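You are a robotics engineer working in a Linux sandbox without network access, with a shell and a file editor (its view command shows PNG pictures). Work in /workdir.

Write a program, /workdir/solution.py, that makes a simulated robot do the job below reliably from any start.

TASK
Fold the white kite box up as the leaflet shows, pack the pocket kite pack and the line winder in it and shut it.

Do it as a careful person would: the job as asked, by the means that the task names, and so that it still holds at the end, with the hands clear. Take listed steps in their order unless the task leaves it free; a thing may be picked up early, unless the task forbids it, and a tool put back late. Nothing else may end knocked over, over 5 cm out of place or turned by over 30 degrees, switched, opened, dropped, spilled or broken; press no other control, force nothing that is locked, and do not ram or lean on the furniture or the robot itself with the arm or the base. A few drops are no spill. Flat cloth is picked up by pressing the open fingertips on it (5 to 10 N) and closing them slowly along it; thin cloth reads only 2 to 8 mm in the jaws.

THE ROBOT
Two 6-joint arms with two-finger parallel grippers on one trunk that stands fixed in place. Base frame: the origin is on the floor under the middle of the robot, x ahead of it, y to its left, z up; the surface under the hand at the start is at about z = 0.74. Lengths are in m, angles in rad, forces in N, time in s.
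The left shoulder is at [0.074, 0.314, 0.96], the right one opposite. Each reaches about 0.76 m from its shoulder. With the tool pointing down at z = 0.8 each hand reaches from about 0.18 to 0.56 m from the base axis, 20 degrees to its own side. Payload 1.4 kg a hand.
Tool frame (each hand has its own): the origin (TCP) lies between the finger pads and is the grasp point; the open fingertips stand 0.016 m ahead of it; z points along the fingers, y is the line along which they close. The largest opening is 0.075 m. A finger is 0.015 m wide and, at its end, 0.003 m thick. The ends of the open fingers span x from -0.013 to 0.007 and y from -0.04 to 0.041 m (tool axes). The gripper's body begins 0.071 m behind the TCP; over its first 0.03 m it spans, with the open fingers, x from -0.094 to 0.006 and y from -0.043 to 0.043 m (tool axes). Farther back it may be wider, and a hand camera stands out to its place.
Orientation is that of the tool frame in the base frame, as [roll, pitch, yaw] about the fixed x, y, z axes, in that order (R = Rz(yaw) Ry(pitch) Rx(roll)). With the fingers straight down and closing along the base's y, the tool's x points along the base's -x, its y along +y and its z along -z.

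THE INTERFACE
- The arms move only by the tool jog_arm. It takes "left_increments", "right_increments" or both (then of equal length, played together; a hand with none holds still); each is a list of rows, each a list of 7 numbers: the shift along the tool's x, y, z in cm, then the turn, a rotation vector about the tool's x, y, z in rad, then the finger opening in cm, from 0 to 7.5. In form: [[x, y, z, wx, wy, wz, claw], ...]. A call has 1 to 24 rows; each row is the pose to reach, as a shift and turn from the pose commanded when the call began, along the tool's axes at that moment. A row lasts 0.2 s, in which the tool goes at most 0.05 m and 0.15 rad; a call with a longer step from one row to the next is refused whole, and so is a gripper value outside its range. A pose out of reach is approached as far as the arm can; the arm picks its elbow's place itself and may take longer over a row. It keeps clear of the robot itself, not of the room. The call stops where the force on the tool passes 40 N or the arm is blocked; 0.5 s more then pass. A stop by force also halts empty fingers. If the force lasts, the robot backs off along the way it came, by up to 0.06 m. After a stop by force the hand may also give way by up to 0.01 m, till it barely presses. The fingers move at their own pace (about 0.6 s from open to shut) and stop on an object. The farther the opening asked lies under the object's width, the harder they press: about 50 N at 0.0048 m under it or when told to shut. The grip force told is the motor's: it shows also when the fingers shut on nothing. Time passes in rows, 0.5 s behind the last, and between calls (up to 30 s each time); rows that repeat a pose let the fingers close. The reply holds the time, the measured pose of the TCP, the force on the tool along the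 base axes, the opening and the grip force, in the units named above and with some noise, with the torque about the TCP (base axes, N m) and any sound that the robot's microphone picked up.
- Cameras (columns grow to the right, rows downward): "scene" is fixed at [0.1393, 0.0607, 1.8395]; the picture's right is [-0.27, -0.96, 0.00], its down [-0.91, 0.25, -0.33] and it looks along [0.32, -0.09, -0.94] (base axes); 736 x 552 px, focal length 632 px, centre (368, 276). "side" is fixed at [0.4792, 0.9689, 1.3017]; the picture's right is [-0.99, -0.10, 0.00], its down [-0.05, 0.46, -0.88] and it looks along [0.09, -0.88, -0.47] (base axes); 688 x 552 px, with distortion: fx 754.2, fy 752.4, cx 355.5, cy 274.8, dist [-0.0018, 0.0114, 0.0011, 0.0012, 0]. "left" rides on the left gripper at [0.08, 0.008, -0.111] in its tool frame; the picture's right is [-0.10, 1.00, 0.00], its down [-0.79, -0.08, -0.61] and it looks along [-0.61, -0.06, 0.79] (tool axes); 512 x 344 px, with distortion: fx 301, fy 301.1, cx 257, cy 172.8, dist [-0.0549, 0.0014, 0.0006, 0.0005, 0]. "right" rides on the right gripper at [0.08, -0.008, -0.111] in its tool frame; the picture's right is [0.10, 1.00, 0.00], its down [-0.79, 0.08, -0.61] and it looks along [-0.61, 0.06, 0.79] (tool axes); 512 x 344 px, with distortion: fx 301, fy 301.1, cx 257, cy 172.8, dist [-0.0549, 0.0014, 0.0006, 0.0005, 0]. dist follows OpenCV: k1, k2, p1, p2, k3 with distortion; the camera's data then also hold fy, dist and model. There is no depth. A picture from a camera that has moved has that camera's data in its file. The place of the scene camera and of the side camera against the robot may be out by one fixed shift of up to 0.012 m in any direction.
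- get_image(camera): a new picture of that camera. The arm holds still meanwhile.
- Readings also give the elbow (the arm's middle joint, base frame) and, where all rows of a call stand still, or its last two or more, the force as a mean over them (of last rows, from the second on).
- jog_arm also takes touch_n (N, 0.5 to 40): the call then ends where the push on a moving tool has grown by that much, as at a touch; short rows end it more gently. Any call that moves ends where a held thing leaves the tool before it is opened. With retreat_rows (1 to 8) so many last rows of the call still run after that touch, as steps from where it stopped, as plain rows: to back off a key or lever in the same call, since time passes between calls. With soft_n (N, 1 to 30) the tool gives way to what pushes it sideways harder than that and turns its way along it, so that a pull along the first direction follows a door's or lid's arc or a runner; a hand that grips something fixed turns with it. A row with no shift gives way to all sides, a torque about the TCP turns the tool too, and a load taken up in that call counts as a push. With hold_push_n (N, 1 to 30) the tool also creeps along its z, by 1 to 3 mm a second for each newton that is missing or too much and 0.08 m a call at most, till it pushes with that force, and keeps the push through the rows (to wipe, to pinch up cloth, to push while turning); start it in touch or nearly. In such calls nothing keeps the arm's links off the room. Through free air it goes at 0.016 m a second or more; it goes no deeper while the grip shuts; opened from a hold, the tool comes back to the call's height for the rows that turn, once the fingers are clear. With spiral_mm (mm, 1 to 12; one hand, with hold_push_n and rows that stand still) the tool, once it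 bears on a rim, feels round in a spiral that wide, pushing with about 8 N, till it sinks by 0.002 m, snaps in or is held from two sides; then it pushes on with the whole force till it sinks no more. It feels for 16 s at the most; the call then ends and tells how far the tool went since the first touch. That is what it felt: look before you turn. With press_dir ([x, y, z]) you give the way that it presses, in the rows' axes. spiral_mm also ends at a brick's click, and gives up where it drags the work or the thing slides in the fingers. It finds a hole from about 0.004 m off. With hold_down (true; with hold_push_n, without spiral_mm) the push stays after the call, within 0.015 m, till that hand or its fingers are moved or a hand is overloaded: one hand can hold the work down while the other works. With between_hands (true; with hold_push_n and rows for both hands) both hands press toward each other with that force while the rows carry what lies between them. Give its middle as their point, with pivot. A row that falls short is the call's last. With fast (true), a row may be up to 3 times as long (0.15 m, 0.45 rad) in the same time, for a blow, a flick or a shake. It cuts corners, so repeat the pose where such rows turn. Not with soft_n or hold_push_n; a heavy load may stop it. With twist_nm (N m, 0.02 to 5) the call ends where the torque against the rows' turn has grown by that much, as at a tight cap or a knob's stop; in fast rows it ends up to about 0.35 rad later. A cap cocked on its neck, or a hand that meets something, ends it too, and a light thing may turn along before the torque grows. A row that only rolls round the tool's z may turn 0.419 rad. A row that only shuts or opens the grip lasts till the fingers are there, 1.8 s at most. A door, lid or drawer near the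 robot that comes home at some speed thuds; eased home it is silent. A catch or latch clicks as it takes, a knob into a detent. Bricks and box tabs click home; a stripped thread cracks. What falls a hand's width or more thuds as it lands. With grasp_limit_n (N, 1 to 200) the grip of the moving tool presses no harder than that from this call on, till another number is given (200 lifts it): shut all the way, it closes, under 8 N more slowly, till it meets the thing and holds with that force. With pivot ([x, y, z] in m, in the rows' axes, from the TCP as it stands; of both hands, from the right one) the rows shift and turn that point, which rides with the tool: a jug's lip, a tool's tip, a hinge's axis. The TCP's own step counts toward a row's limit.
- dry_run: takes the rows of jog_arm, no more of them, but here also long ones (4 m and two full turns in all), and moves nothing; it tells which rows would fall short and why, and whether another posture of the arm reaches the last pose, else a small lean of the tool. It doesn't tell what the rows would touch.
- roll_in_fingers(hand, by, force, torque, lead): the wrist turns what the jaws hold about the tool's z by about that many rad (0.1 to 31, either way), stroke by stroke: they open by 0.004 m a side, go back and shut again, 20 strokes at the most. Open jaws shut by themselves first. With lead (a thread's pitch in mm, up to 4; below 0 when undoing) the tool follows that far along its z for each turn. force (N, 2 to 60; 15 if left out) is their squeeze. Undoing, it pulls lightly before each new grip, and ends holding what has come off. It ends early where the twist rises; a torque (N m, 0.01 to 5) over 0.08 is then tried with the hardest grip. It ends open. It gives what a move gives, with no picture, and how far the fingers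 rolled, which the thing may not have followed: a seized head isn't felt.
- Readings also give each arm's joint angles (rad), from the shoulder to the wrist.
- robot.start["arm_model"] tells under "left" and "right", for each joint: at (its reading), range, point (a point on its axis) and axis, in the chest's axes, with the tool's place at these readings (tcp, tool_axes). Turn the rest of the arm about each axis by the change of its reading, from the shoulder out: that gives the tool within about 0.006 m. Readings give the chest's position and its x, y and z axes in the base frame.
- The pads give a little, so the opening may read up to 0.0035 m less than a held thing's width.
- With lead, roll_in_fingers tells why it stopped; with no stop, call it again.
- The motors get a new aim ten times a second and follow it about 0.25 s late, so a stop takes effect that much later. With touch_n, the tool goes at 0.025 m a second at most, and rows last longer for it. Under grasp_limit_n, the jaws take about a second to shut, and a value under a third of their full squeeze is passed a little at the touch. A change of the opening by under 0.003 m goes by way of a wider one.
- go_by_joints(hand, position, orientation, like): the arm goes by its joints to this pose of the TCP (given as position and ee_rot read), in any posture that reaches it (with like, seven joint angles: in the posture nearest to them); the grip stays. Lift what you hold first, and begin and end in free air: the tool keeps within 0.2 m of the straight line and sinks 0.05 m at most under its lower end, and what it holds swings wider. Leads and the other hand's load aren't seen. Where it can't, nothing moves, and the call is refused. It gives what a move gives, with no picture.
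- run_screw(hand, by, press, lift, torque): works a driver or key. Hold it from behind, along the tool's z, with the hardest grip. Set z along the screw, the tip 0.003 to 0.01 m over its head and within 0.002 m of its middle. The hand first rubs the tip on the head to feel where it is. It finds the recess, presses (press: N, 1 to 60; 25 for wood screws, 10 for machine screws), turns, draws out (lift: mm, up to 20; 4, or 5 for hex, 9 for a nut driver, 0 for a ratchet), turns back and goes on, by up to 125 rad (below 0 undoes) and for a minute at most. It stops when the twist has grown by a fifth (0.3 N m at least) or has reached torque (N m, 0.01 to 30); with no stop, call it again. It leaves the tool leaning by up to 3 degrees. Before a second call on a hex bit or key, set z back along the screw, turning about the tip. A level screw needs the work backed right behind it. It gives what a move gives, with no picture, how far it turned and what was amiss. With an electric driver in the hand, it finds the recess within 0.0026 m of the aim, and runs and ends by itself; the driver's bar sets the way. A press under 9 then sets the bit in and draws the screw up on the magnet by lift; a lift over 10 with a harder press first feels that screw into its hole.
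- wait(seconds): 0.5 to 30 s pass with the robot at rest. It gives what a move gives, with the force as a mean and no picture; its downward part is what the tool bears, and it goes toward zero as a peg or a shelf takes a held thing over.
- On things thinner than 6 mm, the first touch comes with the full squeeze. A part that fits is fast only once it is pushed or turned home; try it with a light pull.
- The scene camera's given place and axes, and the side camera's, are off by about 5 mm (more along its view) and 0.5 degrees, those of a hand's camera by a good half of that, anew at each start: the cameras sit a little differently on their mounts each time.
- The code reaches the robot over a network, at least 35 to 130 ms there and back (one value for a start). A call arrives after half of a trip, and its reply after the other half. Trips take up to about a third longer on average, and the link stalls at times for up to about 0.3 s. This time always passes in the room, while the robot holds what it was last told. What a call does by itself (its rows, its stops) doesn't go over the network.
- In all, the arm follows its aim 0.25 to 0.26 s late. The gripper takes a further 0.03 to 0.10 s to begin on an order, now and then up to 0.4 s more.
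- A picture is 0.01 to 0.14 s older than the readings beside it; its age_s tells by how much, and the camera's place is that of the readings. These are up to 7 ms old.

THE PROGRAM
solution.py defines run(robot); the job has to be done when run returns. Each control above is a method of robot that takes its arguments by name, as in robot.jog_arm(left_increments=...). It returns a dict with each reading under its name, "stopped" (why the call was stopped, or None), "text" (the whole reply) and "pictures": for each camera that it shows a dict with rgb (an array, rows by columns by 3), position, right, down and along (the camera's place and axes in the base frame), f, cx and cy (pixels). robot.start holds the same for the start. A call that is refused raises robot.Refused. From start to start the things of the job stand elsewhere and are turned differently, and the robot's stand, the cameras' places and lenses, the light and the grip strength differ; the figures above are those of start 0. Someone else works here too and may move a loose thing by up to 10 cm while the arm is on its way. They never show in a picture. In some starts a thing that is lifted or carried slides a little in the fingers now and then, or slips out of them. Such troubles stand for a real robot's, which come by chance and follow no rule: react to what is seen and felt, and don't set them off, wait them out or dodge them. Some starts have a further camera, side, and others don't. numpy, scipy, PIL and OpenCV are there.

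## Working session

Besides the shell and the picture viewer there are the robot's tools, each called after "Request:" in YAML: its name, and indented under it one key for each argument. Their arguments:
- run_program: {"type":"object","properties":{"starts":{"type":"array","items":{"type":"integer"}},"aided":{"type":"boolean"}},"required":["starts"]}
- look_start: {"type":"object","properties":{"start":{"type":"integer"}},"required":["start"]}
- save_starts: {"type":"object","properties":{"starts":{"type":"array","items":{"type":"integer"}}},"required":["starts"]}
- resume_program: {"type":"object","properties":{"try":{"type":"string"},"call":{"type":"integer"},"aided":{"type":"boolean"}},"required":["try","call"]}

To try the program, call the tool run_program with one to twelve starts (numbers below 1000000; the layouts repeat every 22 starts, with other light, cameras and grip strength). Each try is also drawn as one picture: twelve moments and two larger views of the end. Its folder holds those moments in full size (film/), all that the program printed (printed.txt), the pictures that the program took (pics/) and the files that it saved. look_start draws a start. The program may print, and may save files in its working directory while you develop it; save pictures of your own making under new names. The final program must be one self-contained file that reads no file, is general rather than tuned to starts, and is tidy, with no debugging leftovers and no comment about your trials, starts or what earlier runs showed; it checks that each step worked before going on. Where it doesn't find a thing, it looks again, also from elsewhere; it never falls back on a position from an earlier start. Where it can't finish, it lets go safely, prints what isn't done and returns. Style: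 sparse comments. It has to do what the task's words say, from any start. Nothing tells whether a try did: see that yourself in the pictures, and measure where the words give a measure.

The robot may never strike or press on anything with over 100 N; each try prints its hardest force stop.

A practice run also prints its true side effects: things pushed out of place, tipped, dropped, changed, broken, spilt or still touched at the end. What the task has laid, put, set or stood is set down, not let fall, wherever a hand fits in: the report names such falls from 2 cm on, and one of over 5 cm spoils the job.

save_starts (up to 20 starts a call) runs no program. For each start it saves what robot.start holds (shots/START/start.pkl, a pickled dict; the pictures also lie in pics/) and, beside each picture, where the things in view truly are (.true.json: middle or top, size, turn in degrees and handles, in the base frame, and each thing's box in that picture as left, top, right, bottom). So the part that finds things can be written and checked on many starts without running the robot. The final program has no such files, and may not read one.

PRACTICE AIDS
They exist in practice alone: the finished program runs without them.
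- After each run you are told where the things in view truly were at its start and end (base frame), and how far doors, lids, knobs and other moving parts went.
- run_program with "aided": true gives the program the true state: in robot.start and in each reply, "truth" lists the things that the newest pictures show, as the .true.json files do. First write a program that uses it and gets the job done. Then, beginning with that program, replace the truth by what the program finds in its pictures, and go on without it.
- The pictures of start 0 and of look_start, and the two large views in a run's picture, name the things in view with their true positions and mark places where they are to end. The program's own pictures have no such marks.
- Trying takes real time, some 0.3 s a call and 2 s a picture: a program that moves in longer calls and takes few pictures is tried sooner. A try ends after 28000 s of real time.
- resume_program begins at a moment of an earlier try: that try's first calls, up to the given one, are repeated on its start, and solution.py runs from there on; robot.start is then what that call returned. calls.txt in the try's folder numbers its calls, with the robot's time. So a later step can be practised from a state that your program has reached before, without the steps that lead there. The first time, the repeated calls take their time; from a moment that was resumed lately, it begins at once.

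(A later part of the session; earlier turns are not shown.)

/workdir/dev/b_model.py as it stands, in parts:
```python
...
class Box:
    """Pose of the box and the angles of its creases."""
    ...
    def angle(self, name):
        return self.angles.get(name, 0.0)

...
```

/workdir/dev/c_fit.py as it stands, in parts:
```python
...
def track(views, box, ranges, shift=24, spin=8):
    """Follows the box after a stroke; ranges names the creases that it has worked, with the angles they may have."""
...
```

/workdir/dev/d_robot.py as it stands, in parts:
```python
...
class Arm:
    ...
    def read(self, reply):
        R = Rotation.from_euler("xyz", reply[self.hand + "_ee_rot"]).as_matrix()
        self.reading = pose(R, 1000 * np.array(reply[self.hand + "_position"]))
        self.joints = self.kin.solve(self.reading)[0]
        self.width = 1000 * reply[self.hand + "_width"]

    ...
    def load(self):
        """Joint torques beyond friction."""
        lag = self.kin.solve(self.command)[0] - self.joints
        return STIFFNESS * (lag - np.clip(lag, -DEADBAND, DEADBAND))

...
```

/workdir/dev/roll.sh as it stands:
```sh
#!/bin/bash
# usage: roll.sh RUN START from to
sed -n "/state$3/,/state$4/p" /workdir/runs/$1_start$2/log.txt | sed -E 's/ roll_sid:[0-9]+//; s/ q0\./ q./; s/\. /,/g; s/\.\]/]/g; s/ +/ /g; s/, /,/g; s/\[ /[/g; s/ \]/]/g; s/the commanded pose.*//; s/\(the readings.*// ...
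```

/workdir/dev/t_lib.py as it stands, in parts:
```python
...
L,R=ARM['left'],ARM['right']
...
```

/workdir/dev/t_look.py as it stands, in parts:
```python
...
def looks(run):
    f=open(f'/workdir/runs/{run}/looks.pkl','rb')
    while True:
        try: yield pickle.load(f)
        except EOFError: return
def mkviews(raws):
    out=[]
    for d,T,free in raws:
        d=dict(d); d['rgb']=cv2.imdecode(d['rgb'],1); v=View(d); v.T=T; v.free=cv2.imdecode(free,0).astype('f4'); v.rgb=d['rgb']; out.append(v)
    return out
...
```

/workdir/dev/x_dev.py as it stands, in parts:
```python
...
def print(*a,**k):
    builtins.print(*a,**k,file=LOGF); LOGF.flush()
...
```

```bash
cd /workdir && cat dev/t_look.py dev/t_lib.py
```

```text
exec(open('/workdir/dev/t_lib.py').read())
def looks(run):
    f=open(f'/workdir/runs/{run}/looks.pkl','rb')
    while True:
        try: yield pickle.load(f)
        except EOFError: return
def mkviews(raws):
    out=[]
    for d,T,free in raws:
        d=dict(d); d['rgb']=cv2.imdecode(d['rgb'],1); v=View(d); v.T=T; v.free=cv2.imdecode(free,0).astype('f4'); v.rgb=d['rgb']; out.append(v)
    return out
def draw(views,boxes,out='/workdir/v/a.png',size=560):
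    tiles=[]
    for v in views:
        P=v.project(boxes[0].corners()); c=(P.min(0)+P.max(0))/2; r=min(np.ptp(P,axis=0).max()/2+8,260); c=np.clip(c,0,v.rgb.shape[1::-1]); s=size/2/r
        im=cv2.warpAffine(v.rgb[...,::-1],np.array([[s,0,size/2-s*c[0]],[0,s,size/2-s*c[1]]]),(size,size),flags=cv2.INTER_CUBIC).copy()
        for b,col in zip(boxes,((0,0,255),(0,160,0))):
            for p in (v.project(v.edges(b.poses())[1])-c)*s+size/2: cv2.circle(im,tuple(np.round(p).astype(int)),1,col,-1)
        tiles.append(im)
    cv2.imwrite(out,np.hstack(tiles))
def short(n): return n if isinstance(n,str) else ''.join(w[0] for w in n[0].split())+'+-'[n[1]<0]
if __name__=='__main__' and len(sys.argv)>2:
    for call,raws,prior,ranges,tr in looks(sys.argv[1]):
        if call==int(sys.argv[2]):
            views=mkviews(raws); b,q=track(views,Box(*prior),ranges)
            print(q,{short(k):(round(b.angle(k)),tr['angles'].get(k) if k in tr['fresh'] else None) for k in NAMES[1:] if abs(b.angle(k))>1})
            draw(views,[b],size=640)
import pickle,sys,glob
for f in sorted(glob.glob('/workdir/dev/[a-s]_*.py')): exec(open(f).read())
np.set_printoptions(precision=2,suppress=True,linewidth=170)
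st=pickle.load(open('/workdir/shots/11/start.pkl','rb'))
class Fake: start=st
ARM={h:Arm(st,h) for h in HANDS}
L,R=ARM['left'],ARM['right']
def marg(arm,T): return arm.kin.solve(T@inverse(TIP))[1]
def why(arm,T):
    q,m=arm.kin.solve(T@inverse(TIP)); return np.degrees(q).round(),round(m,2)
def box(x,y,yaw,**k): return Box(pose(turn(EZ,yaw),(x,y,740)),k)
def skin(width=0):
    """points on the gripper, fingertip frame"""
    pts=[]
    prof=[(0,-7,8,3),(-35,-30,9,7.5),(-72,-58,9,24),(-91,-94,9,24)]
    for z in np.arange(0,-92,-7.):
        x0,x1,t=[np.interp(-z,[-p[0] for p in prof],[p[i] for p in prof]) for i in (1,2,3)]
        for x in np.linspace(x0,x1,4):
            for s in (1,-1): pts+=[(x,s*(width/2+t),z),(x,s*width/2,z)]
    pts+=[(x,y,z) for x in np.linspace(-94,7,6) for y in np.linspace(-45,45,5) for z in (-86,-115)]
    pts+=[(-44+34*cosd(a),34*sind(a),z) for a in range(0,360,45) for z in (-140,-170,-200,-230)]
    pts+=[(88+x,y,-132+z) for x in (-22,22) for y in (-25,25) for z in (-22,22)]+[(x,0,-140) for x in (10,35,60)]
    return np.array(pts)
def gap(b,T,pts):
    P=apply(T,pts); return min(b.distance(P).min(),P[:,2].min()-740)
```

```bash
cd /workdir && cat > dev/t_walls.py <<'E'
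exec(open('/workdir/dev/t_look.py').read().split("if __name__")[0])
run=sys.argv[1]
for s in sys.argv[2:]:
    print('start',s)
    for call,raws,prior,ranges,tr in looks(f'{run}_start{s}'):
        if 170<call<345:
            b,q=track(mkviews(raws),Box(*prior),ranges)
            print(' ',call,' '.join(f"{k} prior {prior[1].get(k,0):.0f} est {b.angle(k):.0f} true {tr['angles'].get(k,0):.0f}{'' if k in tr['fresh'] else '?'}{'*' if k in ranges else ''} |" for k in ('front','back')),f'{q:.2f}')
E
python3 dev/t_walls.py 069 12 1 6; python3 dev/t_look.py 069_start12 273
```

```text
start 12
  176 front prior 84 est 85 true 84 | back prior 85 est 87 true 86* | 0.79
  189 front prior 85 est 85 true 84 | back prior 87 est 83 true 86? | 0.80
  201 front prior 85 est 84 true 84? | back prior 83 est 82 true 86? | 0.80
  219 front prior 84 est 82 true 84?* | back prior 82 est 65 true 86?* | 0.77
  237 front prior 82 est 82 true 84?* | back prior 65 est 76 true 86?* | 0.77
  258 front prior 87 est 87 true 84?* | back prior 87 est 80 true 86?* | 0.75
  273 front prior 87 est 88 true 84? | back prior 87 est 81 true 86?* | 0.54
  290 front prior 82 est 73 true 84? | back prior 81 est 81 true 86? | 0.75
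  338 front prior 73 est 70 true 64? | back prior 87 est 85 true 69? | 0.41
start 1
  178 front prior 84 est 84 true 84 | back prior 85 est 82 true 82* | 0.84
  191 front prior 84 est 84 true 83 | back prior 82 est 78 true 82? | 0.84
  203 front prior 84 est 82 true 83? | back prior 78 est 77 true 82? | 0.87
  221 front prior 82 est 81 true 83?* | back prior 77 est 72 true 82?* | 0.82
  239 front prior 81 est 80 true 83?* | back prior 72 est 71 true 82?* | 0.79
  260 front prior 87 est 88 true 83?* | back prior 87 est 81 true 82?* | 0.75
  275 front prior 88 est 88 true 83? | back prior 87 est 79 true 82?* | 0.77
  292 front prior 88 est 87 true 83? | back prior 79 est 79 true 82? | 0.73
  340 front prior 87 est 86 true 86? | back prior 87 est 87 true 89? | 0.70
start 6
  183 front prior 87 est 86 true 86 | back prior 85 est 83 true 83* | 0.79
  196 front prior 86 est 86 true 85 | back prior 83 est 79 true 83? | 0.84
  208 front prior 86 est 84 true 85? | back prior 79 est 79 true 83? | 0.90
  226 front prior 84 est 81 true 85?* | back prior 79 est 75 true 83?* | 0.83
  244 front prior 81 est 81 true 85?* | back prior 75 est 72 true 83?* | 0.80
  265 front prior 87 est 88 true 85?* | back prior 87 est 81 true 83?* | 0.81
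  280 front prior 88 est 88 true 85? | back prior 87 est 81 true 83?* | 0.82
  297 front prior 88 est 87 true 85? | back prior 81 est 81 true 83? | 0.81
  339 front prior 87 est 87 true 87? | back prior 87 est 86 true 87? | 0.76
0.541862652869238 {'front': (88, None), 'back': (81, None), 'fe+': (84, 75.3), 'be+': (85, 82.6), 'fe-': (80, 80.5), 'be-': (91, 89.5)}
```

View /workdir/v/a.png

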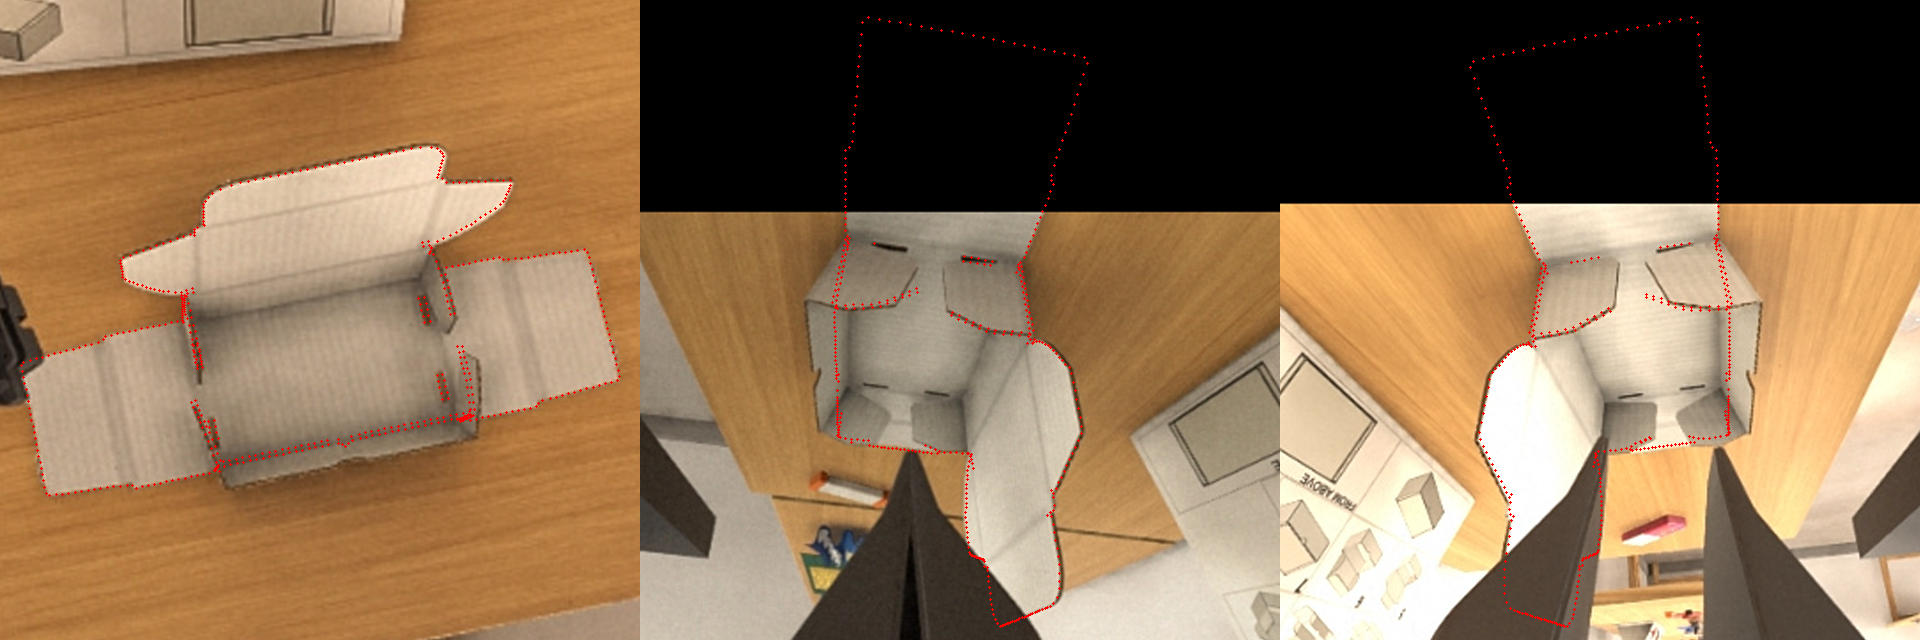

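```bash
cd /workdir && ls runs/069_start4/pics | grep side | tail -32 | tr '\n' ' '; cat dev/sheet.py; python3 - <<'E'
exec(open('/workdir/dev/t_lib.py').read())
print(np.array(L.kin.points).round(), L.kin.axes, L.kin.wrist, L.kin.home)
E
sed -n 217,226p runs/069_start4/calls.txt; grep -n "state4" runs/069_start[48]/log.txt
```

```text
441_side.json 441_side.png 443_side.json 443_side.png 445_side.json 445_side.png 447_side.json 447_side.png 449_side.json 449_side.png 451_side.json 451_side.png 453_side.json 453_side.png 455_side.json 455_side.png 457_side.json 457_side.png 460_side.json 460_side.png 462_side.json 462_side.png 464_side.json 464_side.png 475_side.json 475_side.png 481_side.json 481_side.png 487_side.json 487_side.png 490_side.json 490_side.png import sys,glob,cv2,numpy as np,os
# usage: sheet.py RUN pattern [cols] [width] [crop l t r b]
run=sys.argv[1]
if run=='last': run=sorted(glob.glob('/workdir/runs/*'),key=lambda p:int(os.path.basename(p).split('_')[0]))[-1]
else: run=sorted(glob.glob('/workdir/runs/'+(run if '_' in run else run.zfill(3)+'_*')))[0]
fs=[]
for pat in sys.argv[2].split(','): fs+=glob.glob(f'{run}/pics/{pat}.png')
fs=sorted(set(fs),key=lambda f:int(os.path.basename(f).split('_')[0]))
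cols=int(sys.argv[3]) if len(sys.argv)>3 else 3
W=int(sys.argv[4]) if len(sys.argv)>4 else 512
crop=list(map(int,sys.argv[5:9]))
ims=[]
for f in fs:
    im=cv2.imread(f)
    if crop and ('scene' in f or 'side' in f): im=im[crop[1]:crop[3],crop[0]:crop[2]]
    im=cv2.resize(im,(W,int(W*im.shape[0]/im.shape[1])),interpolation=cv2.INTER_AREA if W<im.shape[1] else cv2.INTER_CUBIC)
    cv2.putText(im,os.path.basename(f)[:-4],(4,16),0,.55,(0,0,255),2); ims.append(im)
H=max(i.shape[0] for i in ims)
ims=[np.pad(i,((0,H-i.shape[0]),(0,0),(0,0))) for i in ims]
while len(ims)%cols: ims.append(ims[0]*0)
cv2.imwrite('/workdir/v/a.png',np.vstack([np.hstack(ims[i:i+cols]) for i in range(0,len(ims),cols)]))
print(run,len(fs))
[[  60.  300.  919.]
 [  80.  300.  960.]
 [  80.  300. 1224.]
 [  20.  300. 1469.]
 [ -20.  300. 1543.]
 [  20.  265. 1543.]] [array([ 0.,  0., -1.]), array([0., 1., 0.]), array([ 0.,  1., -0.]), array([ 0.,  1., -0.]), array([-1.,  0., -0.]), array([0., 1., 0.])] [  19.75  300.23 1543.12] [[   1.     -0.     -0.     63.82]
 [  -0.     -0.     -1.    133.95]
 [   0.      1.     -0.   1543.06]
 [   0.      0.      0.      1.  ]]
217 453.4 s get_image
218 453.6 s get_image
219 453.7 s get_image
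220 456.9 s jog_arm
221 457.9 s jog_arm
222 459.9 s jog_arm
223 465.4 s jog_arm
224 466.2 s jog_arm
225 470.6 s jog_arm
226 475.2 s wait
runs/069_start4/log.txt:30:== state4 at call 219: turn the box (cpu 24)
runs/069_start8/log.txt:28:== state4 at call 197: turn the box (cpu 21)
```

```bash
cd /workdir && python3 dev/sheet.py 069_start4 '487_side,486_scene' 2 800
```

```text
/workdir/runs/069_start4 2
```

View /workdir/v/a.png

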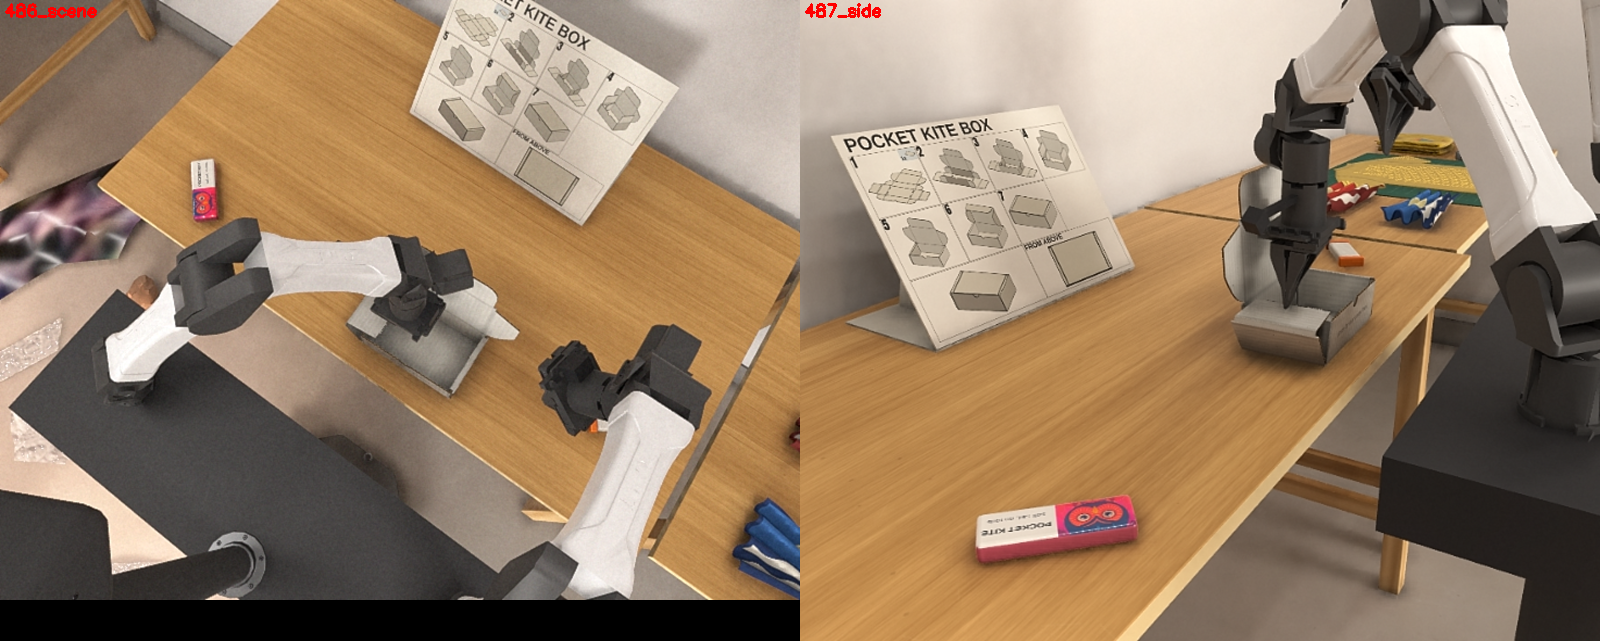

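```bash
cd /workdir && dev/roll.sh 069 8 8 99 200 | cut -c1-170; dev/roll.sh 069 1 8 99 200 | grep -v "^ [rl] tip" | cut -c1-140; ls runs/069_start8/pics | grep png | tail -14 | tr '\n' ' '
```

```text
== state8 at call 394: fold the left side wall (cpu 31)
398 find pack [364,376] -66 ([362,378,749],114.0,0)
404 take True 45.1 ([362,378,749],114.0,0)
 slid 1 score 0.72
417 pack [412,3] -90 e[3,2]-0 fe+=90(-5) o+=90(-5) t+=84(-10) i+=95 o-=90(-3) t-=90(-15) i-=90(+5) q.61
 TRACKFAIL t- t+
 in box ([-19,24,12],2,0) ([498,-16,8],71,0)
== state9 at call 417: pack the kite pack (cpu 32)
418 find nder [398,-491] 162 ([396,-495,748],-19.0,0)
420 take False 73.9 ([396,-495,748],-19.0,0)
424 find nder [398,-491] 162 ([396,-495,748],-19.0,0)
426 take False 73.8 ([396,-495,748],-19.0,0)
430 find nder [398,-491] 162 ([396,-495,748],-19.0,0)
432 take False 74.3 ([396,-495,748],-19.0,0)
436 find nder [398,-491] 162 ([396,-495,748],-19.0,0)
438 take False 73.9 ([396,-495,748],-19.0,0)
FAILED 438 Trouble('the line winder is not in the box') ['<lambda>:1713','new:1791','pack:1672']
 [412,3] -90 
== state8 at call 399: fold the left side wall (cpu 30)
400 find pack [452,378] -144 ([442,379,749],33.0,0)
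407 take True 45.1 ([442,379,749],33.0,0)
 slid -4 score 0.74
420 pack [404,3] -87 e[-2,-1]-1 fe+=90(+4) o+=90(-4) t+=81(-4) i+=98(-3) fe-=90(-6) be-=90(-10) t-=81(+3) q.60
 TRACKFAIL be-
 in box ([-9,27,12],-1,0) ([369,-82,8],-71,0)
== state9 at call 420: pack the kite pack (cpu 32)
424 find nder [338,-368] -159 ([341,-370,748],-158.0,0)
430 take True 37.2 ([341,-370,748],-158.0,0)
 slid -3 score 0.65
442 pack [406,1] -89 e[-2,-1]+0 lid=-3(+3) fe+=90(+5) be+=90(-11) o+=90(-3) t+=81(-3) i+=98(-3) fe-=90(-8) be-=90(-11) q.58
 TRACKFAIL be- fe- be+
 in box ([-9,32,12],0,0) ([2,-25,11],1,0)
== state10 at call 442: pack the line winder (cpu 34)
463 fold_flaps [406,1] -89 e[-2,0]-0 fe+=90(+4) be+=90(-11) w+=88(-4) o+=90(-5) t+=81(-6) i+=98(-4) fe-=90(-6) be-=90(-11) t-=81(+3) q.57
 TRACKFAIL be- be+
480 fold_flaps [407,-1] -89 e[-2,0]-0 fe+=90(+3) be+=90(-12) w+=96(-7) o+=90(-5) t+=81(-10) i+=98(-4) fe-=90(-5) t-=81(+3) q.60
 TRACKFAIL be+ t+
501 fold_flaps [403,-1] -88 e[-2,-2]-1 lid=-3(+3) fe+=90(+6) w+=96(-8) i+=98(-4) fe-=90(-8) w-=87 t-=81(+3) q.58
 TRACKFAIL fe- w+
511 fold [405,-1] -88 front=83 tuck=20
514 fold [405,-1] -87 lid=-0 tuck=48
517 fold [406,-1] -87 back=83 lid=-17 tuck=88
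520 fold [406,-1] -87 lid=-42 tuck=129 w+=86
533 fold_flaps [405,-1] -88 e[-3,-2]-0 tuck=71(+4) fe+=89(+8) w+=86(+6) i+=98(-4) fe-=90(-9) be-=89(-13) o-=90(-3) q.61
 TRACKFAIL be- fe- fe+
== state11 at call 533: fold the lid's flaps (cpu 41)
FAILED 537 Trouble("a pose is out of the right hand's reach") ['close:1693','lower_lid:1499','push_round:1477','new:1791','travel:828']
 [405,-1] -88 lid=3
460_right.png 461_scene.png 463_right.png 464_scene.png 467_scene.png 469_right.png 470_scene.png 473_scene.png 475_right.png 476_scene.png 479_scene.png 481_right.png 482_scene.png 483_side.png 
```

```bash
cd /workdir && python3 dev/sheet.py 069_start8 '461_scene,463_right' 2 700
```

```text
/workdir/runs/069_start8 2
```

View /workdir/v/a.png

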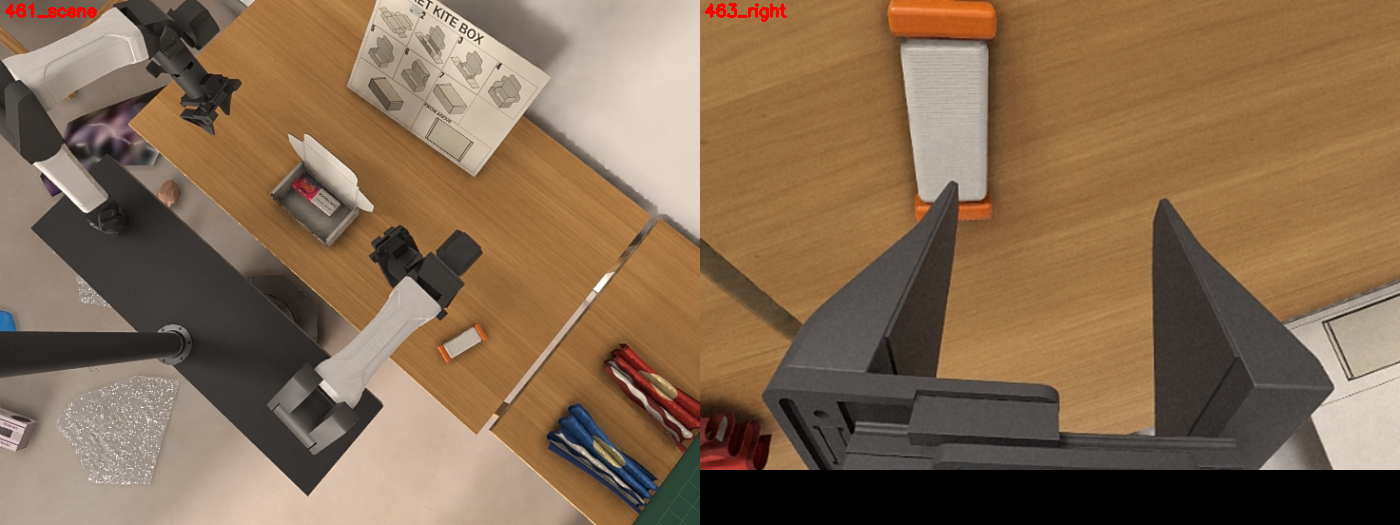

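```bash
cd /workdir && python3 - <<'E'
import json,glob,re
for s in (0,1,2,3,4,5,6,7,8,9,10,12):
    f=glob.glob(f'shots/{s}/pics/*scene.true.json')[0]; t=json.load(open(f))
    t=t if isinstance(t,list) else t.get('things',t)
    print(s,[(x['name'][-4:],[round(1000*c) for c in x['centre'][:2]]) for x in t if x['name'] in('pocket kite pack','line winder','white kite box')],
      [re.sub(r'.*find (\w+).*\(\[(-?\d+), (-?\d+).*',r'\1 \2,\3',l.strip()) for l in open(f'runs/069_start{s}/log.txt') if ' find ' in l][:6],[l.split('[')[1].split(']')[0] for l in open(f'runs/069_start{s}/log.txt') if ' blank ' in l or ' cal ' in l][:2])
E
head -c 1500 runs/069_start1/printed.txt; grep -rhi "someone\|slip\|slid " runs/*/printed.txt | sort | uniq -c | head
```

```text
Traceback (most recent call last):
  File "<stdin>", line 6, in <module>
IndexError: list index out of range
```

```bash
cd /workdir && python3 - <<'E'
import json,glob,re
for s in (0,1,2,3,4,5,6,7,8,9,10,12):
    f=glob.glob(f'shots/{s}/pics/*scene.true.json')[0]; t=json.load(open(f))
    t=t if isinstance(t,list) else t.get('things',t)
    L=open(f'runs/069_start{s}/log.txt').read().split('\n')
    print(s,[[round(1000*c) for c in x['centre'][:2]] for n in ('pocket kite pack','line winder','white kite box') for x in t if x['name']==n],
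      [re.sub(r'.*find (\w)\w+.*\(\[(-?\d+), (-?\d+).*',r'\1 \2,\3',l.strip()) for l in L if ' find ' in l][:5],[l.split('[')[1].split(']')[0] for l in L if (' blank ' in l or ' cal ' in l) and '[' in l][:2])
E
```

```text
0 [[525, 366], [544, -248], [506, 100]] ['p 525,366', 'n 544,-248', 'n 494,-375', '== state1 at call 97: find and place the blank (cpu 17)'] ['506, 100', '506, 100']
1 [[455, 335], [341, -370], [491, 3]] ['p 455,335', 'p 442,379', 'n 341,-370', '== state1 at call 109: find and place the blank (cpu 15)', 'p 442,379'] ['491, 3', '491, 3']
2 [[381, 382], [360, -264], [501, 173]] ['p 381,382', 'n 360,-264', 'n 372,-378', '== state1 at call 93: find and place the blank (cpu 14)'] ['501, 173', '501, 173']
3 [[539, 297], [600, -403], [471, -64]] ['p 539,297', 'p 497,371', 'n 600,-403', 'n 491,-395', '== state1 at call 112: find and place the blank (cpu 15)'] ['471, -64', '471, -64']
4 [[412, 502], [557, -159], [513, 78]] ['p 412,502', 'n 557,-159', 'n 495,-381', '== state1 at call 124: find and place the blank (cpu 18)'] ['513, 78', '513, 78']
5 [[368, 363], [439, -333], [469, -62]] ['p 368,363', 'n 439,-333', 'n 430,-379', '== state1 at call 130: find and place the blank (cpu 17)'] ['469, -62', '469, -62']
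6 [[464, 352], [512, -401], [448, -10]] ['p 464,352', 'n 512,-401', '== state1 at call 114: find and place the blank (cpu 17)'] ['448, -10', '448, -10']
7 [[583, 446], [431, -178], [418, 80]] ['p 583,446', 'p 487,434', 'n 431,-178', 'n 434,-376', '== state1 at call 146: find and place the blank (cpu 18)'] ['418, 80', '418, 80']
8 [[373, 300], [396, -495], [460, -92]] ['p 373,300', 'p 362,378', 'n 396,-495', '== state1 at call 103: find and place the blank (cpu 16)', 'p 362,378'] ['460, -92', '460, -92']
9 [[536, 404], [378, -269], [503, 64]] ['p 536,404', 'p 499,390', 'n 378,-269', 'n 390,-378', '== state1 at call 104: find and place the blank (cpu 15)'] ['503, 64', '503, 64']
10 [[413, 308], [348, -284], [371, 7]] ['p 413,308', 'p 427,375', 'n 348,-284', 'n 376,-381', '== state1 at call 131: find and place the blank (cpu 17)'] ['371, 7', '371, 7']
12 [[415, 524], [345, -173], [419, 295]] ['p 415,524', 'n 345,-173', 'n 361,-372', '== state1 at call 107: find and place the blank (cpu 17)'] ['419, 295', '419, 295']
```

```bash
cd /workdir && for s in 4 8 12 0; do echo "-- $s $(grep variant runs/069_start$s/log.txt)"; dev/roll.sh 069 $s 2 3 150 | grep -v "^ l tip\|^==" | cut -c1-110 | head -9; done
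```

```text
-- 4 variant 0
173 raise_back [437,85] 156 e[-2,3]-0 back=21 q.87
181 pushed [437,86] 155 back=141 be+=-8 be-=-8
 r tip [31.7 10.9 41.6] aim [35,15.6 33.9] F [0.4 -2.5 -12.7] w 0.0
184 pushed [437,86] 155 back=145 lid=-5 be+=-19 be-=-19
 r tip [31.8 8.4 39,] aim [35,13.5 31,] F [-0,-3.5 -16,] w 0.0
187 pushed [437,86] 155 back=148 lid=-8 tuck=-2 be+=-27 be-=-27
 r tip [32.1 6.4 36.8] aim [35,13.5 31,] F [0.1 -2,-18.6] w 0.0
194 raise_back [437,86] 155 e[-2,3]+1 back=89 lid=-1 be+=-20(+2) q.79
-- 8 variant 2
151 raise_back [427,85] 161 e[2,-1]-0 back=22 q.84
159 pushed [427,86] 161 back=141 be+=-8 be-=-8
 r tip [32,11.6 43.3] aim [35,15.6 33.9] F [-0.1 -4.2 -14,] w 0.0
162 pushed [427,86] 161 back=145 lid=-5 be+=-19 be-=-19
 r tip [32.4 8.8 39.5] aim [35,13.5 31,] F [0.3 -6,-14.8] w 0.0
165 pushed [427,86] 161 back=148 lid=-7 tuck=-2 be+=-26 be-=-26
 r tip [32.5 7.2 37.4] aim [35,13.5 31,] F [0.5 -6.2 -16.2] w 0.0
172 raise_back [427,86] 161 e[2,-1]-0 back=89 lid=-0 be+=-18 q.80
-- 12 variant 2
155 raise_back [438,98] 163 e[-6,3]-0 front=85 back=22 fe+=-13(+4) q.80
163 pushed [439,99] 163 back=140 be+=-6 be-=-6
 r tip [30.8 23.4 35.8] aim [35,15.6 33.9] F [-0.3 -5.5 -13.6] w 0.0
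166 pushed [439,99] 163 back=144 be+=-15 be-=-15
 r tip [30.7 22.1 32.9] aim [35,13.5 31,] F [0.9 -6.5 -14.3] w 0.0
169 pushed [439,99] 163 back=146 lid=-4 be+=-21 be-=-21
 r tip [30.8 20.4 31.4] aim [35,13.5 31,] F [1.1 -6.4 -15.7] w 0.0
176 raise_back [440,121] 160 e[-7,3]+0 back=86 lid=1 be+=-11 q.79
-- 0 variant 0
145 raise_back [451,89] 160 e[-9,1]+0 front=85 back=22 q.80
153 pushed [452,92] 160 back=136 be+=-3 be-=-3
 r tip [35.9 38.7 19.2] aim [35,15.6 33.9] F [0.6 -3.1 -9.1] w 0.0
156 pushed [454,97] 159 back=114 lid=3 be+=-1 be-=-1
 r tip [36.6 46.9 3.5] aim [35,13.5 31,] F [-0,-4.6 -10.2] w 0.0
159 pushed [454,97] 159 
 r tip [37.1 46.9 3,] aim [35,13.5 31,] F [-0.2 -4.2 -14.3] w 0.0
166 raise_back [470,173] -175 e[-9,3]-0 back=71 lid=1 q.71
172 raise_back [470,173] -175 e[-10,2]-0 q.69
```

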